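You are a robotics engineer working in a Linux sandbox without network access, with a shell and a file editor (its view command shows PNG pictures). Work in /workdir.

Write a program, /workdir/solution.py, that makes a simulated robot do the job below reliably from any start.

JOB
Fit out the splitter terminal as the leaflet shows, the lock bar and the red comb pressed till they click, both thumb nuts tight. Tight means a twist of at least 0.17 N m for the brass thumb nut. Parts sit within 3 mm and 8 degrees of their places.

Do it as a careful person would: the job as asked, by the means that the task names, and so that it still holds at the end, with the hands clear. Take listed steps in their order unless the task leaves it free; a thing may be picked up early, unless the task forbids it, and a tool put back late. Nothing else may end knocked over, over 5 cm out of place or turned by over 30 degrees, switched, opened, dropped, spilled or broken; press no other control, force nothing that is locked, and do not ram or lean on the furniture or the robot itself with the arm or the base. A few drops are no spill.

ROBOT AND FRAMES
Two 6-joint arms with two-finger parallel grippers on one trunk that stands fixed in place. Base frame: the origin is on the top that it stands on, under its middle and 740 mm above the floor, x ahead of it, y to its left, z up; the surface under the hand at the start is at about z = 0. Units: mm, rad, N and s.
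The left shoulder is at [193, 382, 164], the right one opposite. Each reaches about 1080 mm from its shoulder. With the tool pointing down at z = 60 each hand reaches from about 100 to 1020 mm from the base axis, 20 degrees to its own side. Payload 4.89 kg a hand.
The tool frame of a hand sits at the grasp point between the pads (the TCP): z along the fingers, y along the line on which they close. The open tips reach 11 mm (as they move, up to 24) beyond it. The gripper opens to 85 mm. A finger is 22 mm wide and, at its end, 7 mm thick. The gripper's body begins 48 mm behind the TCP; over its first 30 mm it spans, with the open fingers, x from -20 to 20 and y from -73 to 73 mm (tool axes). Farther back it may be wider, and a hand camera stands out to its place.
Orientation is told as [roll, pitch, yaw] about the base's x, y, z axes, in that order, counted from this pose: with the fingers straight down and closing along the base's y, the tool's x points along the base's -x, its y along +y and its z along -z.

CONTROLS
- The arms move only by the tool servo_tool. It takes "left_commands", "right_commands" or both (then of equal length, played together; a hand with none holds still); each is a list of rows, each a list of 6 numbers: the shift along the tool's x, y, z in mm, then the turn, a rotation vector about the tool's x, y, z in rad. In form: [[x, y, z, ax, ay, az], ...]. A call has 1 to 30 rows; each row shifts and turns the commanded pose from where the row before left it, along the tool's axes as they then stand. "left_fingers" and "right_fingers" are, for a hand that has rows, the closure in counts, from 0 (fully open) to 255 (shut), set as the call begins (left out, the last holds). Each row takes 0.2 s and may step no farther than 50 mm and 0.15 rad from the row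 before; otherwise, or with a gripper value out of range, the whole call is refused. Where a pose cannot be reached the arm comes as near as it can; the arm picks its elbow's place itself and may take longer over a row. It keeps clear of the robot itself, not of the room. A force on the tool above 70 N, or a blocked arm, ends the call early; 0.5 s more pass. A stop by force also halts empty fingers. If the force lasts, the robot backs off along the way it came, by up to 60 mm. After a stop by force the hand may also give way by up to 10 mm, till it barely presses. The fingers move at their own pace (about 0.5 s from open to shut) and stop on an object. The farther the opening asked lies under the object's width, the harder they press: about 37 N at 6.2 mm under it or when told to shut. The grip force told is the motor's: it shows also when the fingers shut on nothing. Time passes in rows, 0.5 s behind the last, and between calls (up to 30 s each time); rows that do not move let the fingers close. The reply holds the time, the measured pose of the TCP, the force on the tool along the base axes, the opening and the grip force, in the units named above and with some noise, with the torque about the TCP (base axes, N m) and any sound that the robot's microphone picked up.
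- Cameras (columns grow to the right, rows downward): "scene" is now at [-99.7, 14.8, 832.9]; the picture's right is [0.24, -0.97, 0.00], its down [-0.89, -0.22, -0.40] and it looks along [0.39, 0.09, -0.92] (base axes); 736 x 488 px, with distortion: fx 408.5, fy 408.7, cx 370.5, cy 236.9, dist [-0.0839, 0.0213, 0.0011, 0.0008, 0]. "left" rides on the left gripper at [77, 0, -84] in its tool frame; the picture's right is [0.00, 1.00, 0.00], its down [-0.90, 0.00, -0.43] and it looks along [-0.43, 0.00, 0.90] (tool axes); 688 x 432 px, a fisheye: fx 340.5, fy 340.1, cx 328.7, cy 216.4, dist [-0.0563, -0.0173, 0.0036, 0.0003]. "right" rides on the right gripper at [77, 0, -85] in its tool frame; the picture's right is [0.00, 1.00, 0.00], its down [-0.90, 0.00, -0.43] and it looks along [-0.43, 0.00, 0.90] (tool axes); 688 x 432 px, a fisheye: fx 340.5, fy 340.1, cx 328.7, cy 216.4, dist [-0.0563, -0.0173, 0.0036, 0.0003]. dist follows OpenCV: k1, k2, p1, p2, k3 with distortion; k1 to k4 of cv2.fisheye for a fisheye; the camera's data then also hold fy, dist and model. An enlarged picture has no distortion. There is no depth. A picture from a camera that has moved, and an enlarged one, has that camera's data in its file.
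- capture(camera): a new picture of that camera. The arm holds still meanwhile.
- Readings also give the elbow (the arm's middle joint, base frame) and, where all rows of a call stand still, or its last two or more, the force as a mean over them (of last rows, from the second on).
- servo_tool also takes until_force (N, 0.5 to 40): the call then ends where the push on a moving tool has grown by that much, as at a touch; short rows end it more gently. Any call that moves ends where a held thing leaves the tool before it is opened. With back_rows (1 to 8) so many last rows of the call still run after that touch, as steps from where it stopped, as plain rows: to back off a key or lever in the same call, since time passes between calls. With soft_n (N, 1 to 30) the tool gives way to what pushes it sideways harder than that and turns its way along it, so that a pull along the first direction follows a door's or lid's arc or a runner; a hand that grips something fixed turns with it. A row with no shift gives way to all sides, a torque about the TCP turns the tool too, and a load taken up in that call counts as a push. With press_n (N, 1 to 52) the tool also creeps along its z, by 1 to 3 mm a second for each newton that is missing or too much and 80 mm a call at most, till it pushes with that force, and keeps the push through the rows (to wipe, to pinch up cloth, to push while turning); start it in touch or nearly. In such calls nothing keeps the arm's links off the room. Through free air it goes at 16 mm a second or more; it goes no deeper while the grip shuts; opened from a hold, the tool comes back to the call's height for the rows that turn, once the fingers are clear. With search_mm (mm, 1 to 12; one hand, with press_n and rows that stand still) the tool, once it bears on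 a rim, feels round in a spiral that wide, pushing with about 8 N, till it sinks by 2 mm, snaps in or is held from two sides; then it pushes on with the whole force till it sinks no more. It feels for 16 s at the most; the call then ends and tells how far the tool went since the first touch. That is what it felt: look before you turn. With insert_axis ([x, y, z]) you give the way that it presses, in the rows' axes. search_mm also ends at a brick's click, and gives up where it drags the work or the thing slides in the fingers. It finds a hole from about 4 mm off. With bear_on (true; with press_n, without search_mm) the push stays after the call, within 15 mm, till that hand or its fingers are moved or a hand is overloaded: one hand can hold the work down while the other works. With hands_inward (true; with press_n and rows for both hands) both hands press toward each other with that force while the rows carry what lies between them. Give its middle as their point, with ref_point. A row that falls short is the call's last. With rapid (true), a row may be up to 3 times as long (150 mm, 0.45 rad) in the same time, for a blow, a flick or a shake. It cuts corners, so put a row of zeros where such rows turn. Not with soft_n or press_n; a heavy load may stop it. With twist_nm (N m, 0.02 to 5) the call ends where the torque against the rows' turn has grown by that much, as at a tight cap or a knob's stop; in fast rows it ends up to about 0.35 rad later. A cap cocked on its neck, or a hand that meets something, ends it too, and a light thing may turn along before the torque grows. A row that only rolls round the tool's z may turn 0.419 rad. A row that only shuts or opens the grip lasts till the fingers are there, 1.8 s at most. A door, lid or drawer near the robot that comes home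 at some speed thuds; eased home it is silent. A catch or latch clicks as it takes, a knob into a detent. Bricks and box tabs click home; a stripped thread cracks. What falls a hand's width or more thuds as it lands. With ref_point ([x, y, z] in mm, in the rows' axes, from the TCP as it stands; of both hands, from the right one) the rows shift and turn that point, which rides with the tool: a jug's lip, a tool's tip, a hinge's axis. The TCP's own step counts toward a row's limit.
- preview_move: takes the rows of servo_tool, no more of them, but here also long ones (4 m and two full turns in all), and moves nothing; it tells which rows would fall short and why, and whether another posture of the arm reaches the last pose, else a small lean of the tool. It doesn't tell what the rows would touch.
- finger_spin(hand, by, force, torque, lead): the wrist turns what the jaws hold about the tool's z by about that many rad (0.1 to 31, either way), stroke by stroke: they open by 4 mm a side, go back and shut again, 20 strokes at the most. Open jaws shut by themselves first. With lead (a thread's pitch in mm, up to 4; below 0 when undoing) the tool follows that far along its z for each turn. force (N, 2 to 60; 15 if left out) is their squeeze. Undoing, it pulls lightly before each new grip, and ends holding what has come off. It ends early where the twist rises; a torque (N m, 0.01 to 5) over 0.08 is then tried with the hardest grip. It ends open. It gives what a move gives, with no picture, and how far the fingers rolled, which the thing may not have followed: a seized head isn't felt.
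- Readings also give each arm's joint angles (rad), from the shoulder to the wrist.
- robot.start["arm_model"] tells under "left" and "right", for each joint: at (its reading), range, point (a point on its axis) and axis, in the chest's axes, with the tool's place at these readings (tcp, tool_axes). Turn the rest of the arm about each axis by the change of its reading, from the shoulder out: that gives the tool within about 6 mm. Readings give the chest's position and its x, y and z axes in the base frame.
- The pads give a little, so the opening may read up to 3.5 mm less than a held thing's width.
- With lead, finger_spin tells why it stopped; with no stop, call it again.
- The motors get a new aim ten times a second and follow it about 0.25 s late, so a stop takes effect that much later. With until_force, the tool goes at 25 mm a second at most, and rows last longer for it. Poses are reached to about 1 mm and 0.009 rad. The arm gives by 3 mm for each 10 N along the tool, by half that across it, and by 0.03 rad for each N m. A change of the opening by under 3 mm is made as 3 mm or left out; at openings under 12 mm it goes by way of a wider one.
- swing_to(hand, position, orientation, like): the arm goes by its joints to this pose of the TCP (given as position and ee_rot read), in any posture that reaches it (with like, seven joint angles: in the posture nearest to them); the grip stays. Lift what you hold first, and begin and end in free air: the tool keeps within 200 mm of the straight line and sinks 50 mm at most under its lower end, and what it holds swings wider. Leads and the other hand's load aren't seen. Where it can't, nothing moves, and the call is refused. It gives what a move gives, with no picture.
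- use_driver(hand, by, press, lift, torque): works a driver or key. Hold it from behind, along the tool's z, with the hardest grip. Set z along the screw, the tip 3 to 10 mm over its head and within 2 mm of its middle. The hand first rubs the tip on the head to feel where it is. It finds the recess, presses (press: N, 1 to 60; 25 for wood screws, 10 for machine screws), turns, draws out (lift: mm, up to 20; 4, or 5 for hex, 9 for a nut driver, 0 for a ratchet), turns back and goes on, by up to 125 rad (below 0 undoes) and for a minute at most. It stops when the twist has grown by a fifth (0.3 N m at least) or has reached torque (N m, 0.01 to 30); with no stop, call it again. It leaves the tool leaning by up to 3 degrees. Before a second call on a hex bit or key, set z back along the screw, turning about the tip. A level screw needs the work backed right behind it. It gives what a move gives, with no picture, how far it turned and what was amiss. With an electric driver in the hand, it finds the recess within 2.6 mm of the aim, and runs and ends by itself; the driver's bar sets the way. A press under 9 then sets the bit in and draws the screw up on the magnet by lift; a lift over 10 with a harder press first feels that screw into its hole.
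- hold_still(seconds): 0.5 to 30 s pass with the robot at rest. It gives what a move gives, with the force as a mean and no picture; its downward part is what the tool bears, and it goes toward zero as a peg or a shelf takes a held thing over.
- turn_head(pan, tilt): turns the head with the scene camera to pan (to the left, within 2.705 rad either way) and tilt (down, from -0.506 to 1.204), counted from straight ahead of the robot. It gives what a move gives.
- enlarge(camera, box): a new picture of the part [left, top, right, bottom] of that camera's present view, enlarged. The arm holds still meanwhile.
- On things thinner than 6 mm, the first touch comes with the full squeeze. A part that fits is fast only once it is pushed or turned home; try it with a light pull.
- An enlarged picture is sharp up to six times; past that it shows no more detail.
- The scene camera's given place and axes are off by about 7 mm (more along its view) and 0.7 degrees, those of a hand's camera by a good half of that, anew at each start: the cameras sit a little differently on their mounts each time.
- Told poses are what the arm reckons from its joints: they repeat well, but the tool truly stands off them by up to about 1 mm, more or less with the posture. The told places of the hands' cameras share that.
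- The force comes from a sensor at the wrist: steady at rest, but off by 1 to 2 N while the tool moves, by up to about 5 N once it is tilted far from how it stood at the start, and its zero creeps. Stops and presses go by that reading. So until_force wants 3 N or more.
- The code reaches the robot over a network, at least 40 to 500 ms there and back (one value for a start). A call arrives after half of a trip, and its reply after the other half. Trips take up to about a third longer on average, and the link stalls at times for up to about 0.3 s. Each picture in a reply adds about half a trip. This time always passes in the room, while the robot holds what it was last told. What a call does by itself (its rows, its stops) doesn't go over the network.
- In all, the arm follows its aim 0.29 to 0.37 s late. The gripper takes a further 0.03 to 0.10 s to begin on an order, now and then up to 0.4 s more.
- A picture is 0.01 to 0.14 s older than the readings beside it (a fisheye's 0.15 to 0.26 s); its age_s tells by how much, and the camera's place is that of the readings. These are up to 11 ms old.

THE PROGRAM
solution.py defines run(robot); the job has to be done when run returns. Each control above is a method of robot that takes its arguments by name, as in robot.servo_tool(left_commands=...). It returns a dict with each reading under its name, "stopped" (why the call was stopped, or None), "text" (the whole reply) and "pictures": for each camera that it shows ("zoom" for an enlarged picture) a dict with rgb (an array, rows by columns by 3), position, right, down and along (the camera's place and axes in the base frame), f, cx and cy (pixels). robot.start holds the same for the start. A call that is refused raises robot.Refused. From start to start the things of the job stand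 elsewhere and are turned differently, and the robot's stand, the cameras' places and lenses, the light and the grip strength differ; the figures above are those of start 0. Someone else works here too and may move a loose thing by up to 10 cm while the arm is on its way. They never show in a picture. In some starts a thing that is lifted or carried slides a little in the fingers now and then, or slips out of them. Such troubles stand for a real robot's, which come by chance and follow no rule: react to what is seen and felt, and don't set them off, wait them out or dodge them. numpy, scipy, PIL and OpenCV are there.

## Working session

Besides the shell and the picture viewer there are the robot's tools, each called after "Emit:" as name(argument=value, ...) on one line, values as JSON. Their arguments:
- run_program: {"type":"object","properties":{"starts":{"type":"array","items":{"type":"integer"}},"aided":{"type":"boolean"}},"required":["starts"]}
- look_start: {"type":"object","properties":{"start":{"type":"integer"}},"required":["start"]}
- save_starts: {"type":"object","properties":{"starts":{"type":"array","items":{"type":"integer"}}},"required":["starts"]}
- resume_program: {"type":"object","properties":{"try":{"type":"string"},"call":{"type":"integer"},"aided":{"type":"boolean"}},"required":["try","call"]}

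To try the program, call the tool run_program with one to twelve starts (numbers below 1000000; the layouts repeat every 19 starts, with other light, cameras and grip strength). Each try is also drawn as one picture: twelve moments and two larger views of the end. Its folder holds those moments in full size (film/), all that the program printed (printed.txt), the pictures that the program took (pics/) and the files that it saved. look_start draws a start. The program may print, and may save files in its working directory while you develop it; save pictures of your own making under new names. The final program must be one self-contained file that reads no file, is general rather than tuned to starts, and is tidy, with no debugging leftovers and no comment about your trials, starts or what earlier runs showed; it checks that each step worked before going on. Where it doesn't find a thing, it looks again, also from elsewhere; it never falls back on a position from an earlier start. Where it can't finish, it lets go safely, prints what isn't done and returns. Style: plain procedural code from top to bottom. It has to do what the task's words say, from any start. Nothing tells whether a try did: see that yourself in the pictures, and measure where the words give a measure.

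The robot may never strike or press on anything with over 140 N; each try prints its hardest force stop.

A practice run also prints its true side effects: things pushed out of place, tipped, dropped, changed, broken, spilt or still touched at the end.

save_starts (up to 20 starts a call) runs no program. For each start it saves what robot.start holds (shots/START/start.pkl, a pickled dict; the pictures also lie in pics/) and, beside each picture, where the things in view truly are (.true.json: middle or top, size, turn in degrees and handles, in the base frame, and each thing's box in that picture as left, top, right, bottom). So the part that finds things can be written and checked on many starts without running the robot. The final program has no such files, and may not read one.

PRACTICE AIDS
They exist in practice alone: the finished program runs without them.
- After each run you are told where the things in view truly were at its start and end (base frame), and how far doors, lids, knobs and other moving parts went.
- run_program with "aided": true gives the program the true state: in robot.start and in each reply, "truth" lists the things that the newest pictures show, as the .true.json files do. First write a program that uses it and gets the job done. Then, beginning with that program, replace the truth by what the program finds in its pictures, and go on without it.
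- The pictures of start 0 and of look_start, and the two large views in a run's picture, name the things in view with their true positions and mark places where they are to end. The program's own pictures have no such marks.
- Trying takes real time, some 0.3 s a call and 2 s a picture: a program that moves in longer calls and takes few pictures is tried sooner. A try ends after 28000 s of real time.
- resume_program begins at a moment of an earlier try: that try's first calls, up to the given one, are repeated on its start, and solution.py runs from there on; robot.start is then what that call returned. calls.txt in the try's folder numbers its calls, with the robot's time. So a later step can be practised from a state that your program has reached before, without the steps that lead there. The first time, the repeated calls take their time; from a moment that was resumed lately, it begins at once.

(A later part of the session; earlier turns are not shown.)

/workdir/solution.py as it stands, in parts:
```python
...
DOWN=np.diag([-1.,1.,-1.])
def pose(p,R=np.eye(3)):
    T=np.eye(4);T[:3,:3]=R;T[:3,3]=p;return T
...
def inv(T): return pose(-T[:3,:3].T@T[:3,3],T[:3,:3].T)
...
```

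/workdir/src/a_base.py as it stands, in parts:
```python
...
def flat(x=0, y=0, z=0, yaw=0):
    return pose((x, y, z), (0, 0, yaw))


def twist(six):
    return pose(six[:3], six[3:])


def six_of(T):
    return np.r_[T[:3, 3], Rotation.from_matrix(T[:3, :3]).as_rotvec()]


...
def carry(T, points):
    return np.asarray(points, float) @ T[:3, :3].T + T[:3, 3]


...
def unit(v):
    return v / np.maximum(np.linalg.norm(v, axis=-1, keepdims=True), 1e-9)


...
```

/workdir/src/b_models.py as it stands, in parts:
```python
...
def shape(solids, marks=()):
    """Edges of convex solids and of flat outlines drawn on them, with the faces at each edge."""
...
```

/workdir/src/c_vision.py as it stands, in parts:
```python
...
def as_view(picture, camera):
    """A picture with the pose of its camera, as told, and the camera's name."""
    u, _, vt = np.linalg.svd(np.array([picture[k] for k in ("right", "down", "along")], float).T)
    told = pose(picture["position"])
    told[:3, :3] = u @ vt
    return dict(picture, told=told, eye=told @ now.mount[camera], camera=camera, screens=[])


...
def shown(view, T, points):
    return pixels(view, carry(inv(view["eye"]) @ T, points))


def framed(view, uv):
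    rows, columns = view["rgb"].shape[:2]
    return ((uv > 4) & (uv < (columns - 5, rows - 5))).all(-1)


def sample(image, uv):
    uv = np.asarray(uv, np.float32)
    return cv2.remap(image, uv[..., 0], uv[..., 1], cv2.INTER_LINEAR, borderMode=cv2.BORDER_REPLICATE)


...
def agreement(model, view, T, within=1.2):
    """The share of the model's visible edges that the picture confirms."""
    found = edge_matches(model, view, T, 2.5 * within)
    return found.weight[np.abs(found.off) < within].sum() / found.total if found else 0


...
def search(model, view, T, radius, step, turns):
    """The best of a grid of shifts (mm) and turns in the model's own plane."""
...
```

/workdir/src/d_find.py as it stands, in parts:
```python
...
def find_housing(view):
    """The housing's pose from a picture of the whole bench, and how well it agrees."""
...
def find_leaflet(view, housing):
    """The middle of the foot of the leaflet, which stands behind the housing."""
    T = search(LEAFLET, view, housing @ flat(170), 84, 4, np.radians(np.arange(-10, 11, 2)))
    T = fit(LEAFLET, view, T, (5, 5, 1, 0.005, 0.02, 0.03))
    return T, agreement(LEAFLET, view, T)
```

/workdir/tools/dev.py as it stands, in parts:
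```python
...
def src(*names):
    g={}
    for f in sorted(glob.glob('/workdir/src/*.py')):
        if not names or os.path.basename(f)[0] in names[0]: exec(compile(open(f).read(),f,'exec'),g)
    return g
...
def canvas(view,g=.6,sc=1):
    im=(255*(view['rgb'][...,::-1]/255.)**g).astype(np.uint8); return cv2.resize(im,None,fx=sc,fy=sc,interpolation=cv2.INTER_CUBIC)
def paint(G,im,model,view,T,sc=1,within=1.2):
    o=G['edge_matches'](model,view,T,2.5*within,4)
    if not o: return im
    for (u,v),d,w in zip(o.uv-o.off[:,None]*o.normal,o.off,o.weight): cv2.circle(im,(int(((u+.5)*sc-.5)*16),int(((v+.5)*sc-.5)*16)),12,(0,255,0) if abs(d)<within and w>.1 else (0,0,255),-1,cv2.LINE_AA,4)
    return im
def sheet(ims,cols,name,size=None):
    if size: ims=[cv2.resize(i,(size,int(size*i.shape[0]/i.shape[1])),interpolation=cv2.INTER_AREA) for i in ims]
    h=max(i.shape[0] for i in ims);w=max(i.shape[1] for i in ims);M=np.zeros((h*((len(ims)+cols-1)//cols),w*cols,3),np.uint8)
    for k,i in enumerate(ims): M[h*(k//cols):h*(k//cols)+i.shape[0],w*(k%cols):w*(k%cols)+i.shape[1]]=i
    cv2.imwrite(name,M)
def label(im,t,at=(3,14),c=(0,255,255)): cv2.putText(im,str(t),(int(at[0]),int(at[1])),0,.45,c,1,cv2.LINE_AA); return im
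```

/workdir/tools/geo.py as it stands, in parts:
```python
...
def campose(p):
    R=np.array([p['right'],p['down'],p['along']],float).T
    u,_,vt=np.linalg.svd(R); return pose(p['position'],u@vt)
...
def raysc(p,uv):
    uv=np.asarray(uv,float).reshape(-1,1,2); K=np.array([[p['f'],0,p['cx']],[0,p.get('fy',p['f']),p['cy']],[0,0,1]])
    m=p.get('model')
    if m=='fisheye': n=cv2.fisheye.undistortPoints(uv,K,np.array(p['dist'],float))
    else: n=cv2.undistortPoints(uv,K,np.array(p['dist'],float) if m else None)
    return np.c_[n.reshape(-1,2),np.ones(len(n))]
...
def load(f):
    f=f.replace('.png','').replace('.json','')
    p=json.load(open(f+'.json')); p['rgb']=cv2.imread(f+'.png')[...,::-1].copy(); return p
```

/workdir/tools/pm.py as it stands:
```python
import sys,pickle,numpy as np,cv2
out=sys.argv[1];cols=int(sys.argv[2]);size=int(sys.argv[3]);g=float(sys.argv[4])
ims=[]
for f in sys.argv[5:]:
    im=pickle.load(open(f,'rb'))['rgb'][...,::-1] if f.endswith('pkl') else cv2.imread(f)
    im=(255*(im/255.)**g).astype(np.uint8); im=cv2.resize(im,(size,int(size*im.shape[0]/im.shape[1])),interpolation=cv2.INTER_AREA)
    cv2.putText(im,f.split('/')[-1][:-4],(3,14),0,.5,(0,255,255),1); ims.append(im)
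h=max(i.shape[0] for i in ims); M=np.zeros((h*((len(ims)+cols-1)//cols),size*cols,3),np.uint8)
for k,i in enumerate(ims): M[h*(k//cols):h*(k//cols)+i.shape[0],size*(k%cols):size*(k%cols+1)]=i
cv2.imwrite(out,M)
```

View /workdir/v/a.png

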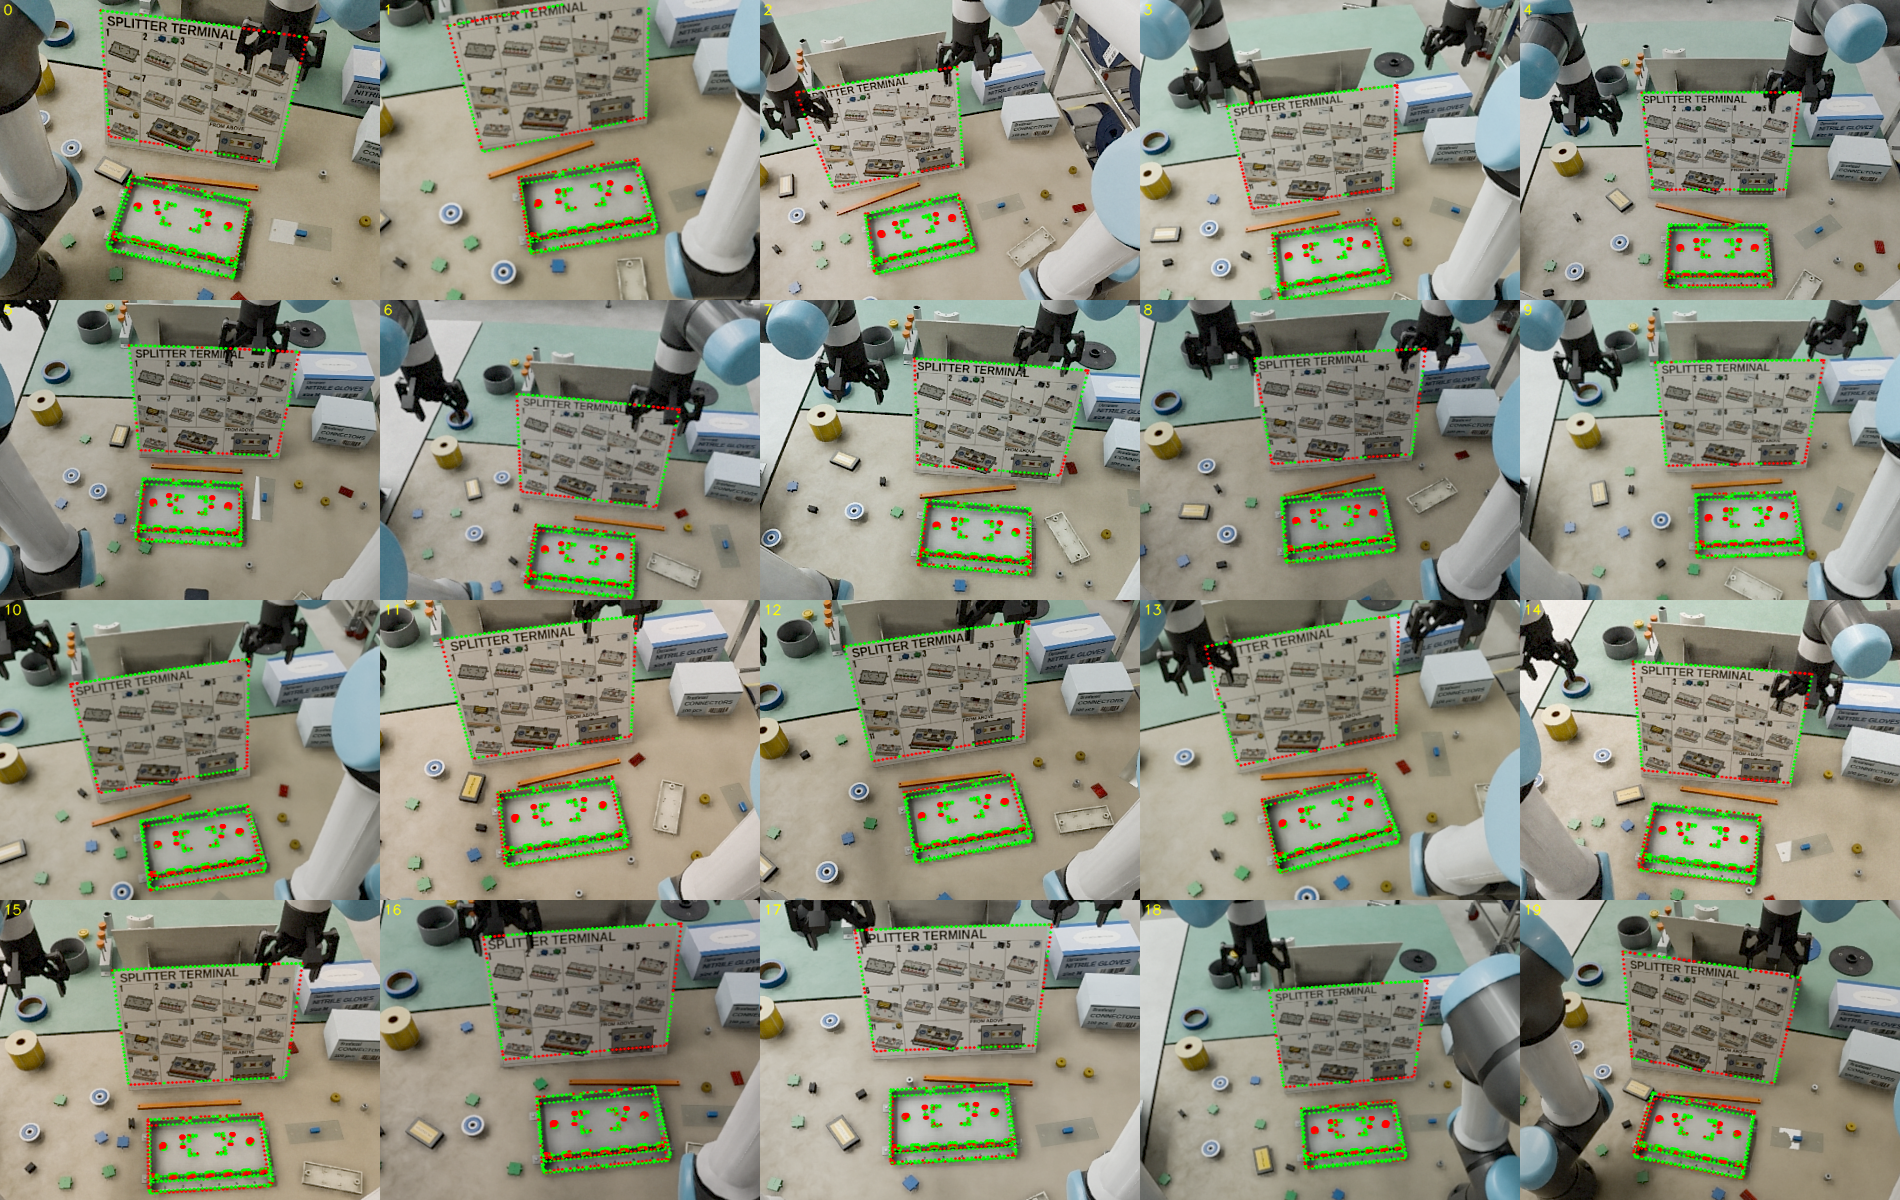

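```bash
cd /workdir; cat > src/e_arm.py <<'E'

# ---------------------------------------------------------------- the arms and the room they need

SIDES = {"left": 1, "right": -1}
UP = np.array([0.0, 0.0, 1.0])


def other(hand):
    return "left" if hand == "right" else "right"


def tool(hand):
    turn = Rotation.from_euler("xyz", now.reply[hand + "_ee_rot"]).as_rotvec()
    return pose(now.reply[hand + "_position"], turn) @ DOWN


def opening(hand):
    return now.reply[hand + "_gripper_width"]


def tip_depth(width):
    """How far the finger tips reach beyond the TCP at this opening."""
    return np.sqrt(57.1 ** 2 - (width / 2 - 4.9) ** 2) - 32


def links(hand, tcp, axis):
    """The arm's joints, elbow up, for rows of TCP positions and tool axes."""
    side = SIDES[hand]
    shoulder = np.array([60.0, 420 * side, 164]) + 0 * tcp
    wrist = tcp - 242 * axis
    x, y, _ = (wrist - shoulder).T
    heading = np.arctan2(y, x) + side * np.arcsin(134 / np.maximum(np.hypot(x, y), 134))
    ahead = np.stack([np.cos(heading), np.sin(heading), 0 * x], 1)
    inward = side * np.cross(ahead, UP)
    across = side * np.cross(axis, inward)
    fifth = unit(across)
    span = wrist + 100 * fifth - shoulder
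    u, v = (span * ahead).sum(1), span[:, 2]
    bend = np.arccos(np.clip((u * u + v * v - 425 ** 2 - 392.2 ** 2) / (2 * 425 * 392.2), -1, 1))
    lift = np.arctan2(u, v) - np.arctan2(392.2 * np.sin(bend), 425 + 392.2 * np.cos(bend))
    elbow = shoulder + 425 * (np.sin(lift)[:, None] * ahead + np.cos(lift)[:, None] * UP)
    free = ((np.hypot(x, y) > 165) & (np.abs(heading) < 2.5) & (bend > 0.3) & (bend < 2.745)
            & (lift > -1.3) & (np.linalg.norm(across, axis=1) > 0.5))
    return SimpleNamespace(shoulder=shoulder, elbow=elbow, wrist=wrist, fifth=fifth, inward=inward, free=free)


def stance_of(hand, poses):
    """Tool poses as rows of position, lean (two numbers) and the last joint's angle."""
    x, axis, tcp = poses[:, :3, 0], poses[:, :3, 2], poses[:, :3, 3]
    fifth = links(hand, tcp, axis).fifth
    spin = np.arctan2((np.cross(fifth, x) * axis).sum(1), (fifth * x).sum(1))
    return np.c_[tcp, -axis[:, :2], spin]


def poses_of(hand, stances):
    tcp, lean, spin = stances[:, :3], stances[:, 3:5], stances[:, 5:]
    axis = -np.c_[lean, np.sqrt(1 - (lean ** 2).sum(1))]
    fifth = links(hand, tcp, axis).fifth
    x = np.cos(spin) * fifth + np.sin(spin) * np.cross(axis, fifth)
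    poses = np.tile(np.eye(4), (len(tcp), 1, 1))
    poses[:, :3] = np.stack([x, np.cross(axis, x), axis, tcp], 2)
    return poses


def hand_balls(width):
    """Balls (x, y, z, radius) that fill the gripper and its camera, in the tool frame."""
    tip, y = tip_depth(width), width / 2
    finger = [(x, y + 3.5, tip - 3.5, 3.5) for x in (-8, -2.7, 2.7, 8)]
    finger += [(x, y + 6.7, tip - z, 6.7) for x in (-5, 5) for z in (12, 22, 33)]
    finger += [(0, y + 14, tip - 55, 20), (0, 40 + width / 7, width / 3 - 73, 22), (0, 46, -85, 24)]
    body = [(0, 0, -80, 38), (0, 0, -110, 42), (0, 0, -145, 42), (-40, 0, -88, 19), (-40, 0, -115, 19),
            (55, 0, -112, 20), (81, -10, -99, 25), (81, 10, -99, 25)]
    return np.vstack([finger, np.array(finger) * (1, -1, 1, 1), body])


def arm_balls(hand, poses, carried):
    """Balls that fill the arm, as its root, its middle and its end with what that carries."""
    axis, tcp = poses[:, :3, 2], poses[:, :3, 3]
    a = links(hand, tcp, axis)
    side, first = a.inward, a.wrist + 100 * a.fifth
    root = [(a.shoulder - 120 * UP, 72), (a.shoulder - 60 * UP, 62), (a.shoulder + 10 * UP, 62)]
    root += [(a.shoulder + d * side, 62) for d in (60, 110, 160)]
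    root += [(a.shoulder + 138 * side + t * (a.elbow - a.shoulder), 55) for t in np.linspace(0.12, 0.88, 7)]
    middle = [(a.elbow + d * side, 60) for d in (160, 80, 7)]
    middle += [(a.elbow + 7 * side + t * (first - 134 * side - a.elbow), 44) for t in np.linspace(0.12, 1, 8)]
    middle += [(first - d * side, 43) for d in (145, 60, 0)]
    end = [(a.wrist + 50 * a.fifth, 42), (a.wrist - 15 * axis, 44), (a.wrist + 45 * axis, 42)]
    end += [(poses[:, :3, :3] @ ball[:3] + tcp, ball[3]) for ball in carried]
    return [np.stack([np.c_[p, np.full(len(p), r)] for p, r in group], 1) for group in (root, middle, end)], a.free


def mast_balls():
    pan = now.reply["head pan, tilt"][0]
    c, s = np.cos(pan), np.sin(pan)
    balls = [(0, 0, 10, 56), (0, 0, 55, 42)] + [(d * c, d * s, 92, 26) for d in (-25, 0, 27, 54)]
    balls += [(-100 * t * c, -100 * t * s, 100 + 730 * t, 28 + 50 * t) for t in np.linspace(0.04, 1, 18)]
    return np.array([balls])


def ball_gap(A, B):
    between = np.linalg.norm(A[:, :, None, :3] - B[:, None, :, :3], axis=-1)
    return (between - A[:, :, None, 3] - B[:, None, :, 3]).min((1, 2))


def block(T, x0, x1, y0, y1, z0, z1):
    """A box-shaped obstacle: the transform into its own frame and its half sizes."""
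    low, high = np.array([x0, y0, z0]), np.array([x1, y1, z1])
    return inv(T @ pose((low + high) / 2)), (high - low) / 2


def block_gap(balls, blocks):
    gap = np.full(len(balls), 99.0)
    for into, half in blocks:
        out = np.abs(carry(into, balls[..., :3])) - half
        distance = np.linalg.norm(np.maximum(out, 0), axis=-1) + np.minimum(out.max(-1), 0)
        gap = np.minimum(gap, (distance - balls[..., 3]).min(1))
    return gap


def room_left(hand, poses, carried, beside=None):
    """For each tool pose, the millimetres to spare toward the robot itself and the furniture."""
    poses = np.reshape(poses, (-1, 4, 4))
    (root, middle, end), free = arm_balls(hand, poses, carried)
    there = tool(other(hand)) if beside is None else beside
    partner = np.hstack(arm_balls(other(hand), there[None], hand_balls(85))[0])
    moving = np.hstack([root[:, 3:], middle, end])
    spare = np.min([ball_gap(end, root) - 27, ball_gap(moving, partner) - 27,
                    ball_gap(moving, mast_balls()) - 4, block_gap(moving, now.furniture) - 6], 0)
    return np.where(free & (np.abs(stance_of(hand, poses)[:, 5]) < 2.97), spare, -99)


# ---------------------------------------------------------------- moving

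def call(control, **arguments):
    now.reply = getattr(now.robot, control)(**arguments)
    return now.reply


def rows_through(poses):
    return [six_of(inv(A) @ B).tolist() for A, B in zip(poses, poses[1:])]


def servo(hand, rows, width=None, **options):
    """Play rows; width (mm) is the opening to ask for. Returns why the robot stopped, or None."""
    if width is not None:
        options[hand + "_fingers"] = int(np.clip(round((85.2 - width) * 3), 0, 255))
    for first in range(0, len(rows), 30):
        if call("servo_tool", **{hand + "_commands": rows[first:first + 30]}, **options)["stopped"]:
            break
    return now.reply["stopped"]


def straight(hand, goal, step=25, rest=0, **options):
    """Go straight to the goal in rows of at most step mm, then stand for rest rows."""
    start = tool(hand)
    way = six_of(inv(start) @ goal)
    n = int(max(np.linalg.norm(way[:3]) / step, np.linalg.norm(way[3:]) / 0.12)) + 1
    rows = rows_through([start @ twist(way * k / n) for k in range(n + 1)])
    return servo(hand, rows + [[0] * 6] * rest, **options)


def path_through(hand, stances):
    """Tool poses along a chain of stances, near enough to each other to be the ends of rows."""
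    path = [stances[:1]]
    for a, b in zip(stances, stances[1:]):
        poses = poses_of(hand, np.linspace(a, b, 25))
        steps = np.array([six_of(inv(A) @ B) for A, B in zip(poses, poses[1:])])
        size = np.maximum(np.linalg.norm(steps[:, :3], axis=1) / 40, np.linalg.norm(steps[:, 3:], axis=1) / 0.125)
        gone = np.r_[0, np.cumsum(size + 1e-6)]
        share = np.interp(np.linspace(0, gone[-1], int(gone[-1]) + 2)[1:], gone, np.linspace(0, 1, 25))
        path.append(a + share[:, None] * (b - a))
    return poses_of(hand, np.vstack(path))
E
cat > exp.py <<'E'
import pickle
def grab(cam,tag,box=None):
    r=call('capture',camera=cam) if box is None else call('enlarge',camera=cam,box=box)
    p=r['pictures'][cam if box is None else 'zoom'];p['tool']={h:tool(h) for h in SIDES};pickle.dump(p,open(tag+'.pkl','wb'))
def goto(hand,T,spare=0):
    P=path_through(hand,stance_of(hand,np.array([tool(hand),T])))
    g=room_left(hand,P,hand_balls(85))
    if g.min()<spare: print('no room',hand,T[:3,3],g.round());return False
    s=servo(hand,rows_through(P)); e=six_of(inv(T)@tool(hand))
    if s or np.abs(e[:3]).max()>5: print('stop',s,e)
    return True
def dn(x,y,z,yaw=0,pitch=0): return flat(x,y,z,np.radians(yaw))@pose(turn=(0,np.radians(pitch),0))@DOWN
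def run(robot):
    np.set_printoptions(precision=2,suppress=True,linewidth=170)
    now.robot=robot;now.reply=robot.start;now.mount={c:np.eye(4) for c in('left','right','scene')}
    v=as_view(robot.start['pictures']['scene'],'scene');H,a=find_housing(v);L,b=find_leaflet(v,H)
    now.furniture=[block(L@pose(turn=(0,.38,0)),-20,150,-220,220,-50,305),block(H,-200,900,-2000,-570,-10,2000),block(H,-400,900,640,2000,-10,320)]
    for h in SIDES: straight(h,pose((0,0,110))@tool(h),40)
    goto('right',dn(330,-150,450));goto('right',dn(150,-170,560,45));goto('left',dn(330,400,450));goto('left',dn(150,170,560,-45))
    for k,(pan,tilt) in enumerate([(-1.1,.9),(-1.1,.4),(-.6,.7),(1.0,1.0),(0,1.16)]):
        call('turn_head',pan=pan,tilt=tilt);grab('scene',f'sc{k}')
    goto('right',dn(330,-150,400));goto('right',dn(330,-100,250,60,35));grab('right','r0')
    goto('right',dn(230,-150,200,-50,-35));grab('right','r1');goto('right',dn(430,-170,200,-90,-40));grab('right','r2')
    goto('right',dn(560,-200,130,80,-40));grab('right','r3');goto('right',dn(330,-50,180,20,-35));grab('right','r4')
    goto('right',dn(300,100,120))
    T0=tool('right')
    for ax,d in((0,.2),(1,.2),(5,.002)):
        o=[]
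        for k in list(range(10))+[-1]*8:
            r=np.zeros(6);r[ax]=d if k>=0 else -d;servo('right',[r.tolist()]);o.append(six_of(inv(T0)@tool('right'))*[1,1,1,1e3,1e3,1e3])
        print(ax);print(np.array(o).T.round(1))
    goto('right',dn(330,-150,400));goto('right',dn(150,-170,560,45))
    goto('left',dn(330,400,400));goto('left',dn(400,550,200,100,-40));grab('left','l0');goto('left',dn(520,550,200,-80,-40));grab('left','l1')
    goto('left',dn(330,330,180,-20,-35));grab('left','l2');goto('left',dn(350,560,330,60,-20));grab('left','l3')
E
cat src/*.py exp.py > solution.py
```

```text
(no output)
```

Emit:
run_program(starts=[0])

```text
start 0: the program crashed; ended at 13 s after 6 calls; force stops 0; side effects: none; picture: runs/010_start0/film.png
truly, at the start (base frame, mm): black splitter block middle [367.0, 321.0, 7.0], turned 76.0 degrees; green duplex adapter middle [204.0, 509.0, 5.0], turned 152.0 degrees; green duplex adapter middle [169.0, 364.0, 5.0], turned 51.0 degrees; green duplex adapter middle [121.0, 235.0, 5.0], turned 17.0 degrees; green duplex adapter middle [266.0, 648.0, 5.0], turned -1.0 degrees; blue duplex adapter middle [304.0, 584.0, 5.0], turned -170.0 degrees; blue duplex adapter middle [118.0, 39.0, 5.0], turned 71.0 degrees; routing drum middle [399.0, 438.0, 10.0], turned -151.0 degrees; cable grommet middle [9.0, 201.0, 8.0], turned 78.0 degrees; tray spacer middle [472.0, -168.0, 9.0], turned -99.0 degrees; routing drum middle [467.0, 550.0, 10.0], turned 18.0 degrees; cable grommet middle [254.0, 320.0, 8.0], turned 130.0 degrees; tray spacer middle [216.0, -224.0, 9.0], turned -40.0 degrees; cream splice cassette middle [80.0, -146.0, 6.0], turned -85.0 degrees; clear cassette cover middle [307.0, -137.0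, 8.0], turned -87.0 degrees; orange lock bar middle [387.0, 110.0, 5.0], turned -84.0 degrees
truly, at the end (base frame, mm): black splitter block middle [367.0, 321.0, 7.0], turned 76.0 degrees; green duplex adapter middle [204.0, 509.0, 5.0], turned 152.0 degrees; green duplex adapter middle [169.0, 364.0, 5.0], turned 51.0 degrees; green duplex adapter middle [121.0, 235.0, 5.0], turned 17.0 degrees; green duplex adapter middle [266.0, 648.0, 5.0], turned -1.0 degrees; blue duplex adapter middle [304.0, 584.0, 5.0], turned -170.0 degrees; blue duplex adapter middle [118.0, 39.0, 5.0], turned 71.0 degrees; routing drum middle [399.0, 438.0, 10.0], turned -151.0 degrees; cable grommet middle [9.0, 201.0, 8.0], turned 78.0 degrees; tray spacer middle [472.0, -168.0, 9.0], turned -99.0 degrees; routing drum middle [467.0, 550.0, 10.0], turned 18.0 degrees; cable grommet middle [254.0, 320.0, 8.0], turned 130.0 degrees; tray spacer middle [216.0, -224.0, 9.0], turned -40.0 degrees; cream splice cassette middle [80.0, -146.0, 6.0], turned -85.0 degrees; clear cassette cover middle [307.0, -137.0, 8.0], turned -87.0 degrees; orange lock bar middle [387.0, 110.0, 5.0], turned -84.0 degrees
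no room right [ 330. -150.  450.] [  6. -13. -24.  -9.  -3.  -7. -10.]
no room right [ 150. -170.  560.] [  6. -11. -23. -13.  -4.  -6.  -2.  -5.  -4.  -3.  -5.]
Traceback (most recent call last):
  File "solution.py", line 547, in run
    call('turn_head',pan=pan,tilt=tilt);grab('scene',f'sc{k}')
                                        ~~~~^^^^^^^^^^^^^^^^^^
  File "solution.py", line 530, in grab
    p=r['pictures'][cam if box is None else 'zoom'];p['tool']={h:tool(h) for h in SIDES};pickle.dump(p,open(tag+'.pkl','wb'))
                                                                 ~~~~^^^
  File "solution.py", line 367, in tool
    turn = Rotation.from_euler("xyz", now.reply[hand + "_ee_rot"]).as_rotvec()
                                      ~~~~~~~~~^^^^^^^^^^^^^^^^^^
KeyError: 'left_ee_rot'
```

```bash
cd /workdir; python - <<'E'
import re
s=open('src/e_arm.py').read()
s=s.replace('''    now.reply = getattr(now.robot, control)(**arguments)
''','''    now.reply = {**now.reply, **getattr(now.robot, control)(**arguments)}
''')
open('src/e_arm.py','w').write(s)
s=open('exp.py').read().replace("-2000,-570,","-2000,-650,");open('exp.py','w').write(s)
E
cat src/*.py exp.py > solution.py
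```

```text
(no output)
```

Emit:
run_program(starts=[0])

```text
start 0: the program ran to its end; ended at 112 s after 91 calls; force stops 0; side effects: none; picture: runs/011_start0/film.png
truly, at the start (base frame, mm): black splitter block middle [367.0, 321.0, 7.0], turned 76.0 degrees; green duplex adapter middle [204.0, 509.0, 5.0], turned 152.0 degrees; green duplex adapter middle [169.0, 364.0, 5.0], turned 51.0 degrees; green duplex adapter middle [121.0, 235.0, 5.0], turned 17.0 degrees; green duplex adapter middle [266.0, 648.0, 5.0], turned -1.0 degrees; blue duplex adapter middle [304.0, 584.0, 5.0], turned -170.0 degrees; blue duplex adapter middle [118.0, 39.0, 5.0], turned 71.0 degrees; routing drum middle [399.0, 438.0, 10.0], turned -151.0 degrees; cable grommet middle [9.0, 201.0, 8.0], turned 78.0 degrees; tray spacer middle [472.0, -168.0, 9.0], turned -99.0 degrees; routing drum middle [467.0, 550.0, 10.0], turned 18.0 degrees; cable grommet middle [254.0, 320.0, 8.0], turned 130.0 degrees; tray spacer middle [216.0, -224.0, 9.0], turned -40.0 degrees; cream splice cassette middle [80.0, -146.0, 6.0], turned -85.0 degrees; clear cassette cover middle [307.0, -137.0, 8.0], turned -87.0 degrees; orange lock bar middle [387.0, 110.0, 5.0], turned -84.0 degrees
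truly, at the end (base frame, mm): black splitter block middle [367.0, 321.0, 7.0], turned 76.0 degrees; green duplex adapter middle [204.0, 509.0, 5.0], turned 152.0 degrees; green duplex adapter middle [169.0, 364.0, 5.0], turned 51.0 degrees; green duplex adapter middle [121.0, 235.0, 5.0], turned 17.0 degrees; green duplex adapter middle [266.0, 648.0, 5.0], turned -1.0 degrees; blue duplex adapter middle [304.0, 584.0, 5.0], turned -170.0 degrees; blue duplex adapter middle [118.0, 39.0, 5.0], turned 71.0 degrees; routing drum middle [399.0, 438.0, 10.0], turned -151.0 degrees; cable grommet middle [9.0, 201.0, 8.0], turned 78.0 degrees; tray spacer middle [472.0, -168.0, 9.0], turned -99.0 degrees; routing drum middle [467.0, 550.0, 10.0], turned 18.0 degrees; cable grommet middle [254.0, 320.0, 8.0], turned 130.0 degrees; tray spacer middle [216.0, -224.0, 9.0], turned -40.0 degrees; cream splice cassette middle [80.0, -146.0, 6.0], turned -85.0 degrees; clear cassette cover middle [307.0, -137.0, 8.0], turned -87.0 degrees; orange lock bar middle [387.0, 110.0, 5.0], turned -84.0 degrees
no room right [ 560. -200.  130.] [ 80.  77.  72.  67.  63.  59.  56.  54.  52.  50.  49.  48.  47.  47.  46.  46.  45.  44.  44.  43.  42.  36.  27.  17.   7.  -2. -12.]
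0
[[-0.2 -0.1 -0.2  0.7  0.7  0.7  0.7  0.7  1.8  1.7  1.8  1.8  0.7  0.8  0.7  0.7  0.7 -0.3]
 [-0.1 -0.1 -0.1 -0.2 -0.2 -0.2 -0.2 -0.2 -0.3 -0.3 -0.3 -0.3 -0.1 -0.1 -0.1 -0.1 -0.1  0. ]
 [-0.1 -0.1 -0.1 -0.2 -0.2 -0.2 -0.2 -0.2 -0.2 -0.3 -0.3 -0.2  0.1  0.1  0.1  0.1  0.1 -0.1]
 [-4.  -4.  -4.  -4.  -4.  -4.  -4.  -4.  -4.  -4.  -4.  -4.  -4.  -4.  -4.  -4.  -4.  -4. ]
 [ 2.   2.   2.   2.   2.   2.   2.   2.   2.   2.   2.   2.   2.   2.   2.   2.   2.   2. ]
 [-0.  -0.  -0.  -0.  -0.  -0.  -0.  -0.  -0.  -0.  -0.  -0.  -0.  -0.  -0.  -0.  -0.  -0. ]]
1
[[-0.3 -0.3 -0.3 -0.3 -0.3 -0.3 -0.3 -0.3 -0.4 -0.4 -0.4 -0.4 -0.3 -0.3 -0.3 -0.3 -0.3 -0.4]
 [ 0.   0.   0.   1.   1.   1.   1.   1.   1.8  1.8  1.8  1.8  0.8  0.8  0.8  0.8  0.8 -0.4]
 [-0.1 -0.1 -0.1 -0.1 -0.1 -0.1 -0.1 -0.1  0.1 -0.  -0.  -0.  -0.2 -0.2 -0.2 -0.2 -0.2  0. ]
 [-4.  -4.  -4.  -4.  -4.  -4.  -4.  -4.  -4.  -4.  -4.  -4.  -4.  -4.  -4.  -4.  -4.  -4. ]
 [ 2.   2.   2.   2.   2.   2.   2.   2.   2.   2.   2.   2.   2.   2.   2.   2.   2.   2. ]
 [-0.  -0.  -0.  -0.  -0.  -0.  -0.  -0.  -0.  -0.  -0.  -0.  -0.  -0.  -0.  -0.  -0.  -0. ]]
5
[[-0.4 -0.4 -0.4 -0.4 -0.4 -0.4 -0.4 -0.4 -0.4 -0.4 -0.4 -0.4 -0.4 -0.4 -0.4 -0.4 -0.4 -0.5]
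 [-0.3 -0.3 -0.3 -0.3 -0.3 -0.3 -0.3 -0.3 -0.3 -0.3 -0.3 -0.3 -0.3 -0.3 -0.3 -0.3 -0.3 -0.3]
 [-0.1 -0.1  0.   0.   0.   0.   0.   0.   0.   0.   0.   0.   0.   0.   0.   0.   0.   0. ]
 [-4.  -4.  -4.  -4.  -4.  -4.  -4.  -4.  -4.  -4.  -4.  -4.  -4.  -4.  -4.  -4.  -4.  -4. ]
 [ 2.   2.   2.   2.   2.   2.   2.   2.   2.   2.1  2.1  2.1  2.   2.   2.   2.   2.   2. ]
 [-0.  -0.  -0.  -0.   9.   9.   9.   9.   9.  18.  18.  18.   9.   9.   9.   9.  -0.  -0. ]]
no room left [330. 330. 180.] [ 47.  76.  93.  93.  91.  56.  -1. -51. -61. -99.]
```

```bash
cd /workdir; cp runs/011_start0/*.pkl meas/; rm -f v/*; python tools/pm.py v/a.png 3 660 0.6 meas/{sc0,sc1,sc2,sc3,sc4,r0,r1,r2,r4,l0,l1,l3}.pkl
```

```text
(no output)
```

View /workdir/v/a.png

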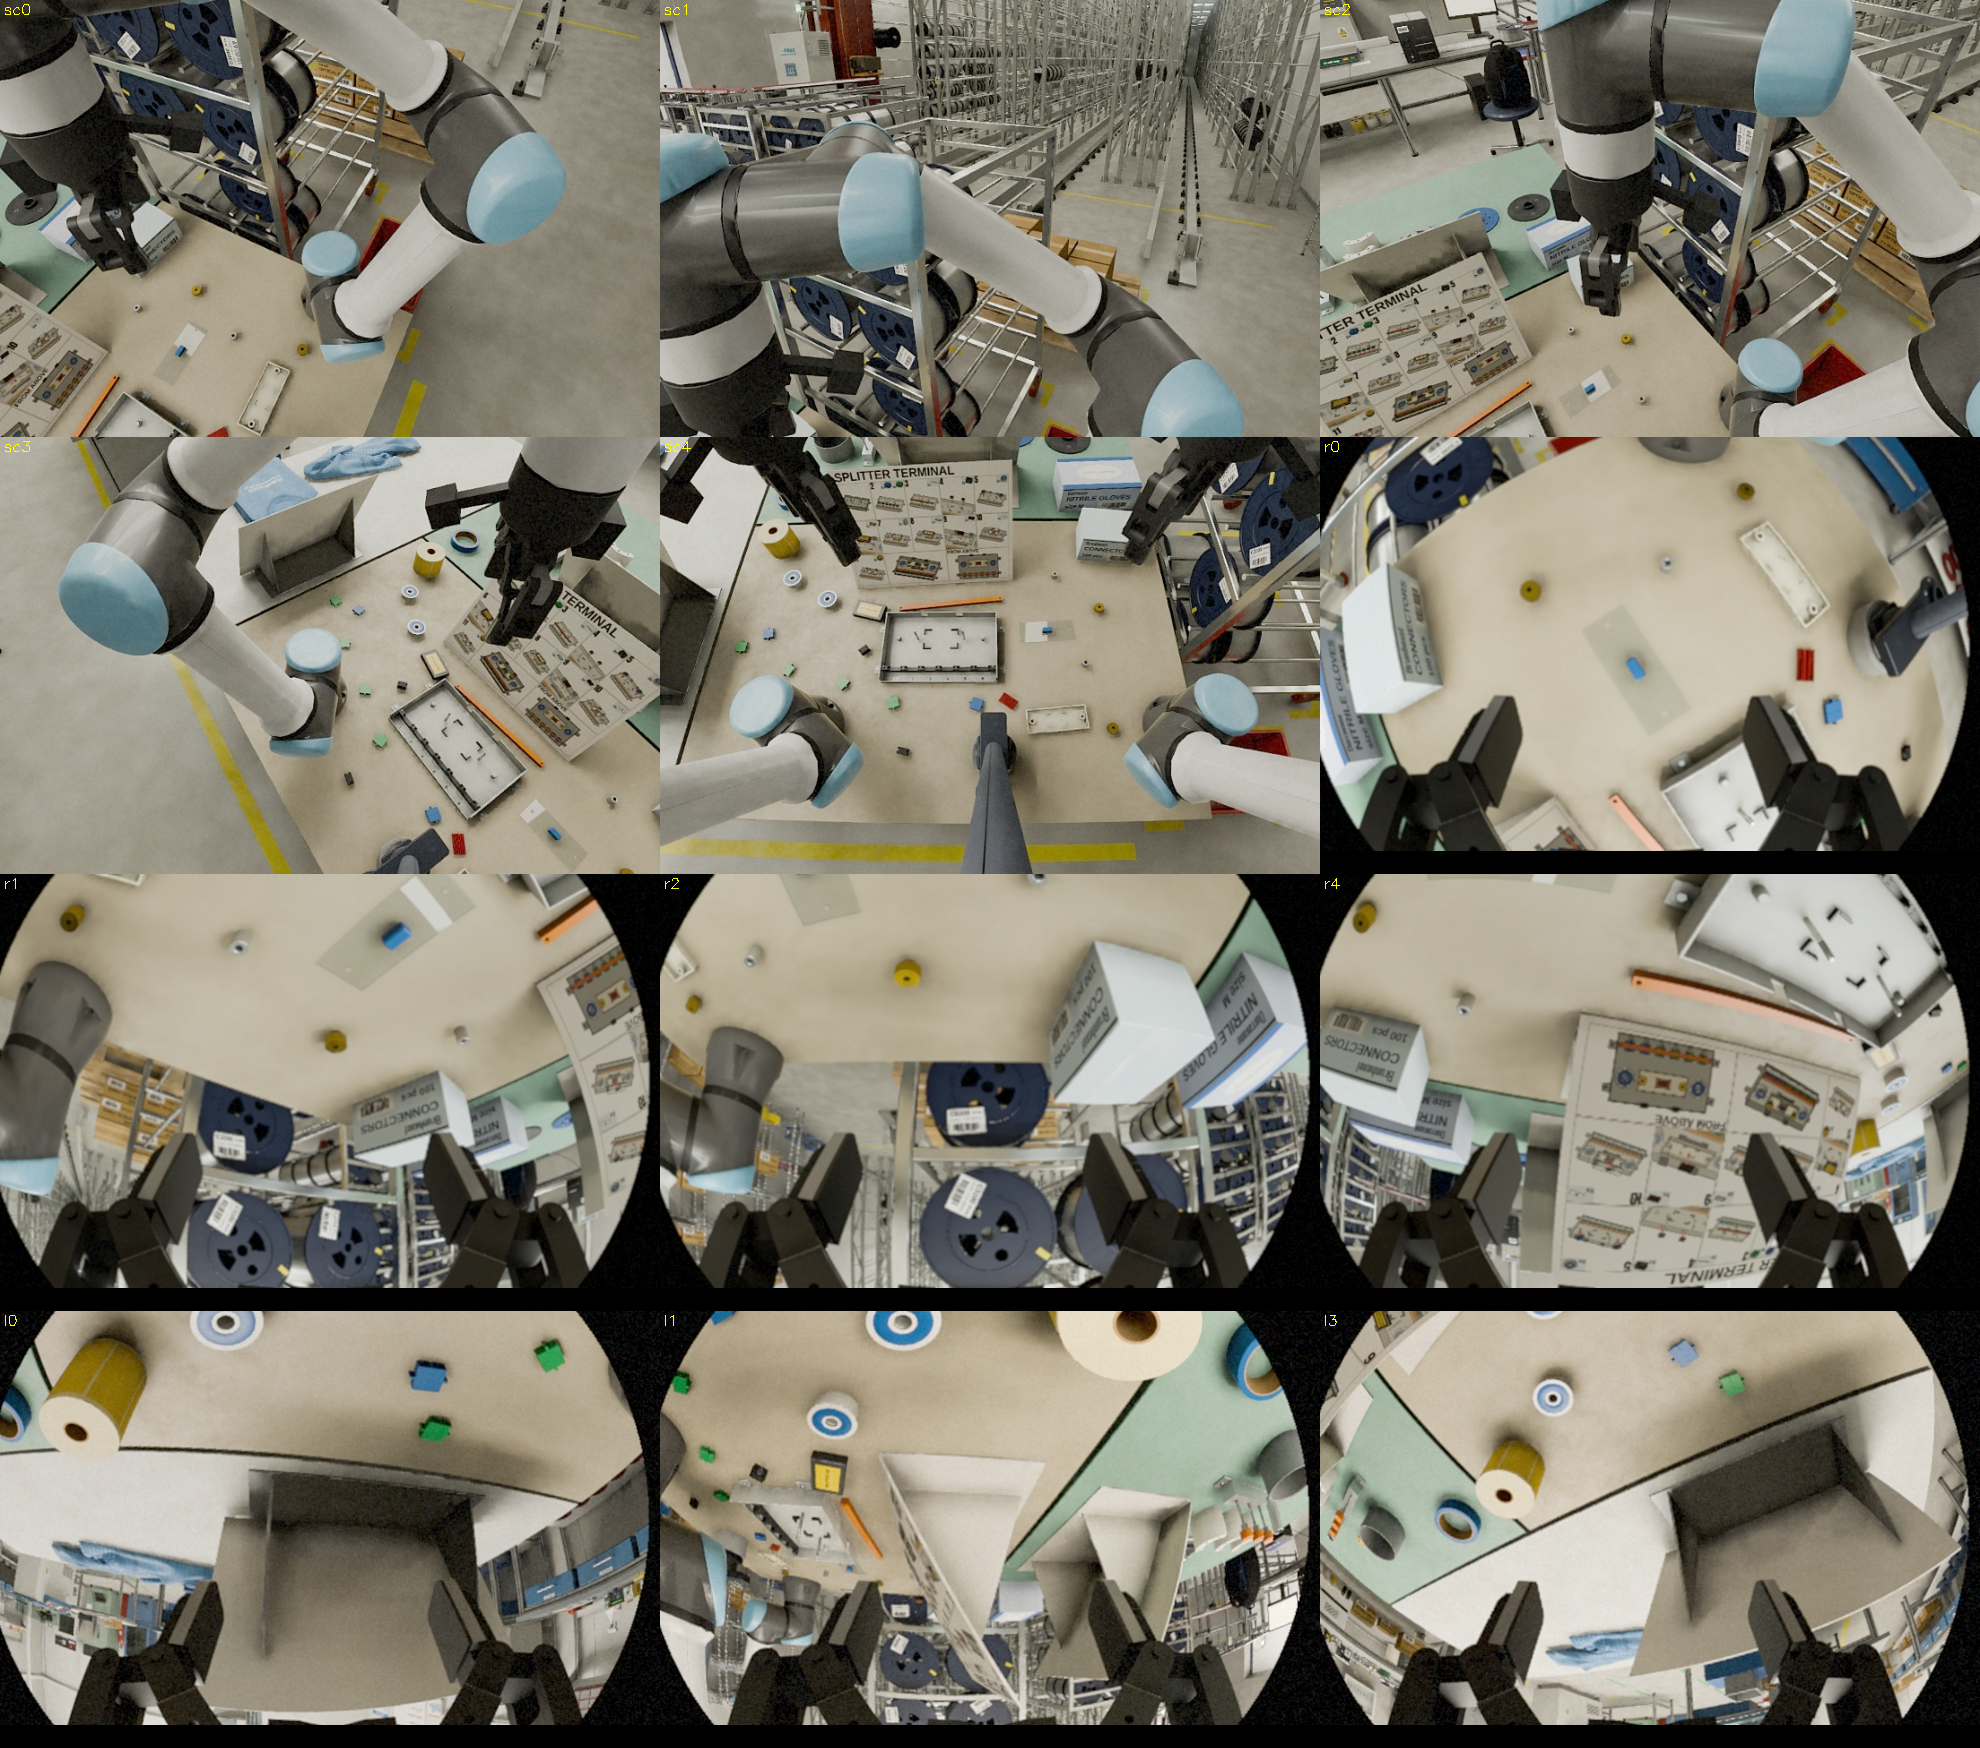

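```bash
cd /workdir; cat > /tmp/t2.py <<'E'
import sys;sys.path.insert(0,'tools')
from geo import *
import pickle
np.set_printoptions(precision=0,suppress=True)
N='sc0 sc1 sc2 sc3 sc4 r0 r1 r2 r4 l0 l1 l3'.split();P={n:pickle.load(open(f'meas/{n}.pkl','rb')) for n in N}
def ray(u,v):
    n=N[int(v//437)*3+int(u//660)];p=P[n];s=p['rgb'].shape[1]/660;T=campose(p)
    d=T[:3,:3]@raysc(p,[((u%660)*s,(v%437)*s)])[0];return T[:3,3],d/np.linalg.norm(d)
def on(u,v,z=0): o,d=ray(u,v);return o+d*(z-o[2])/d[2]
def tri(*uv,k=3):
    A=0;b=0
    for u,v in uv:
        o,d=ray(u,v);o=o[:k];d=d[:k]/np.linalg.norm(d[:k]);M=np.eye(k)-np.outer(d,d);A=A+M;b=b+M@o
    return np.linalg.solve(A,b)
print('post',tri((907,1090),(262,100),(1745,200),k=2),tri((907,1230),(262,100),k=2))
o,d=ray(920,120);p=tri((907,1090),(262,100),k=2);print('top',o+d*np.linalg.norm(p-o[:2])/np.linalg.norm(d[:2]))
print('rail',tri((907,1155),(235,95)))
print('right edge',on(850,1062),on(1000,1062),on(230,237),on(1180,660))
print('left edge',on(200,1448),on(400,1466),on(560,1500),'back',on(1230,930),on(1300,890))
print('box foot',on(1095,942),on(1052,1015),on(1330,1012),on(1420,1025),'top',tri((1143,1020),(1425,1080)))
print('spool foot',on(125,1340),on(1515,1440),'top',tri((78,1431),(1503,1496),(1136,1325)))
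print('stand plate',on(250,1470),on(485,1495),on(1650,1492),on(1843,1416),'top',tri((213,1690),(1632,1675),(352,480)),tri((1958,1545),(238,535)))
print('leaflet foot',on(880,1454),on(1045,1463),on(1578,1013),on(1858,1075),on(1011,580),on(857,585),'top',tri((1022,1705),(823,470)),tri((1010,461),(1497,253)))
E
python /tmp/t2.py
```

```text
post [ 308. -576.] [ 316. -602.]
top [ 287. -603.  800.]
rail [ 379. -620.  223.]
right edge [ 241. -462.    0.] [ 463. -463.    0.] [ 400. -462.    0.] [ 237. -470.    0.]
left edge [500. 737.   0.] [264. 735.   0.] [-84. 747.   0.] back [ 675. -174.    0.] [754. -63.   0.]
box foot [ 534. -233.    0.] [ 515. -348.    0.] [ 530. -417.    0.] [ 528. -240.    0.] top [ 551. -223.   71.]
spool foot [555. 580.   0.] [561. 585.   0.] top [582. 612.  80.]
stand plate [441. 777.   0.] [ 99. 774.  -0.] [443. 770.   0.] [108. 776.   0.] top [468. 817. 260.] [ 71. 777. 269.]
leaflet foot [446. 352.   0.] [639. 364.   0.] [461. -58.   0.] [430. 353.   0.] [471. -51.   0.] [458. 369.  -0.] top [593. 382. 264.] [542. -58. 315.]
```

```bash
cd /workdir; cat > /tmp/t1.py <<'E'
import sys;sys.path.insert(0,'tools')
from dev import *
G=src('abcd');globals().update(G)
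now.mount={c:np.eye(4) for c in('left','right','scene')}
HL=pickle.load(open('meas/HL.pk','rb'))
res=[]
for hw,h,lean in itertools.product((205,210,215),(297,305,315,325),(.3,.35,.4)):
    m=shape([carry(pose(turn=(0,lean,0)),box(0,2,-hw,hw,0,h))]);a=[]
    for s in (0,4,7,9,11,12,14,17,38):
        S=pickle.load(open(f'shots/{s}/start.pkl','rb'));v=as_view(S['pictures']['scene'],'scene');H,L=HL[s]
        T=search(m,v,L@flat(-12),21,3,(-.02,0,.02));T=fit(m,v,T,(3,3,1,.005,.005,.02));a.append(agreement(m,v,T))
    res.append((np.mean(a),hw,h,lean))
for r in sorted(res)[::-1][:6]: print(r)
_,hw,h,lean=max(res);m=shape([carry(pose(turn=(0,lean,0)),box(0,2,-hw,hw,0,h))])
B=shape([box(-400,400,-600,600,-20,0)]);ims=[];acc=[]
for s in HL:
    S=pickle.load(open(f'shots/{s}/start.pkl','rb'));v=as_view(S['pictures']['scene'],'scene');H,L=HL[s]
    T=search(m,v,H@flat(170),84,4,np.radians(np.arange(-10,11,2)));T=fit(m,v,T,(3,3,1,.005,.005,.02))
    Bn=search(B,v,H,80,5,(-.02,0,.02));Bn=fit(B,v,Bn,(5,5,5,.01,.01,.02))
    k=np.array([1,1,1,57.3,57.3,57.3]);print(s,(six_of(inv(Bn)@H)*k)[[0,1,5]].round(),(six_of(inv(Bn)@T)*k)[[0,1,5]].round(),'%.2f %.2f'%(agreement(B,v,Bn),agreement(m,v,T)))
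    X,Y=np.meshgrid(np.arange(600,-450,-1.5),np.arange(800,-800,-1.5),indexing='ij');uv=shown(v,Bn,np.stack([X,Y,0*X],-1));o=sample(canvas(v),uv).astype(float);o[~framed(v,uv)]=np.nan;acc.append(o)
    ims.append(label(paint(G,paint(G,canvas(v),B,v,Bn),m,v,T),s))
o=np.nan_to_num(np.nanmean(acc,0)).astype(np.uint8)
for x in range(-400,601,100):
    for y in range(-800,801,100): cv2.circle(o,(int((800-y)/1.5),int((600-x)/1.5)),1,(0,0,255),-1)
sheet([o]+[cv2.resize(i,o.shape[1::-1]) for i in (ims[1],ims[13],ims[18])],2,'v/a.png',950)
E
python /tmp/t1.py 2>&1 | grep -v Warn
```

```text
(np.float64(0.6640317013428637), 205, 297, 0.4)
(np.float64(0.6598322577019844), 205, 297, 0.3)
(np.float64(0.6593240831382571), 205, 315, 0.35)
(np.float64(0.6589362146285609), 210, 297, 0.35)
(np.float64(0.657805516178034), 205, 305, 0.35)
(np.float64(0.65616216125889), 210, 305, 0.4)
0 [24. -0.  0.] [201.  23.   3.] 0.60 0.62
1 [23.  0.  0.] [214.   6.   2.] 0.66 0.59
2 [22.  1. -0.] [213.  19.  -3.] 0.52 0.66
3 [24.  5.  0.] [197. -14.   0.] 0.62 0.60
4 [ 30. -20.  -0.] [241. -32.   0.] 0.62 0.67
5 [25. -3.  0.] [209. -39.   1.] 0.59 0.57
6 [21. -4.  0.] [214.  -7.   0.] 0.62 0.63
7 [ 29. -19.   0.] [230. -50.   0.] 0.63 0.64
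8 [26. -0.  0.] [219. -47.  -4.] 0.61 0.56
9 [24. -4. -0.] [208.   4.  -0.] 0.66 0.55
10 [29. -6. -0.] [223.  40.   1.] 0.63 0.61
11 [ 22. -10.  -0.] [215. -26.   0.] 0.64 0.64
12 [24.  5.  0.] [220.  -2.   1.] 0.68 0.62
13 [23. -2.  0.] [209. -81.  -1.] 0.67 0.57
14 [ 21. -10.   0.] [212. -22.   2.] 0.63 0.67
15 [18. -4.  0.] [206. -18.   0.] 0.55 0.70
16 [26.  0.  0.] [225.  12.  -1.] 0.63 0.57
17 [26.  0.  0.] [223. -25.  -1.] 0.63 0.63
18 [ 24. -11.  -0.] [190. -27.  -0.] 0.62 0.63
19 [18.  5.  0.] [194.  31.   4.] 0.58 0.58
20 [29. -1.  0.] [238.  -2.   2.] 0.68 0.67
37 [22. -9. -0.] [184. -25.   0.] 0.67 0.66
38 [26. -5. -0.] [217.  16.   2.] 0.60 0.64
```

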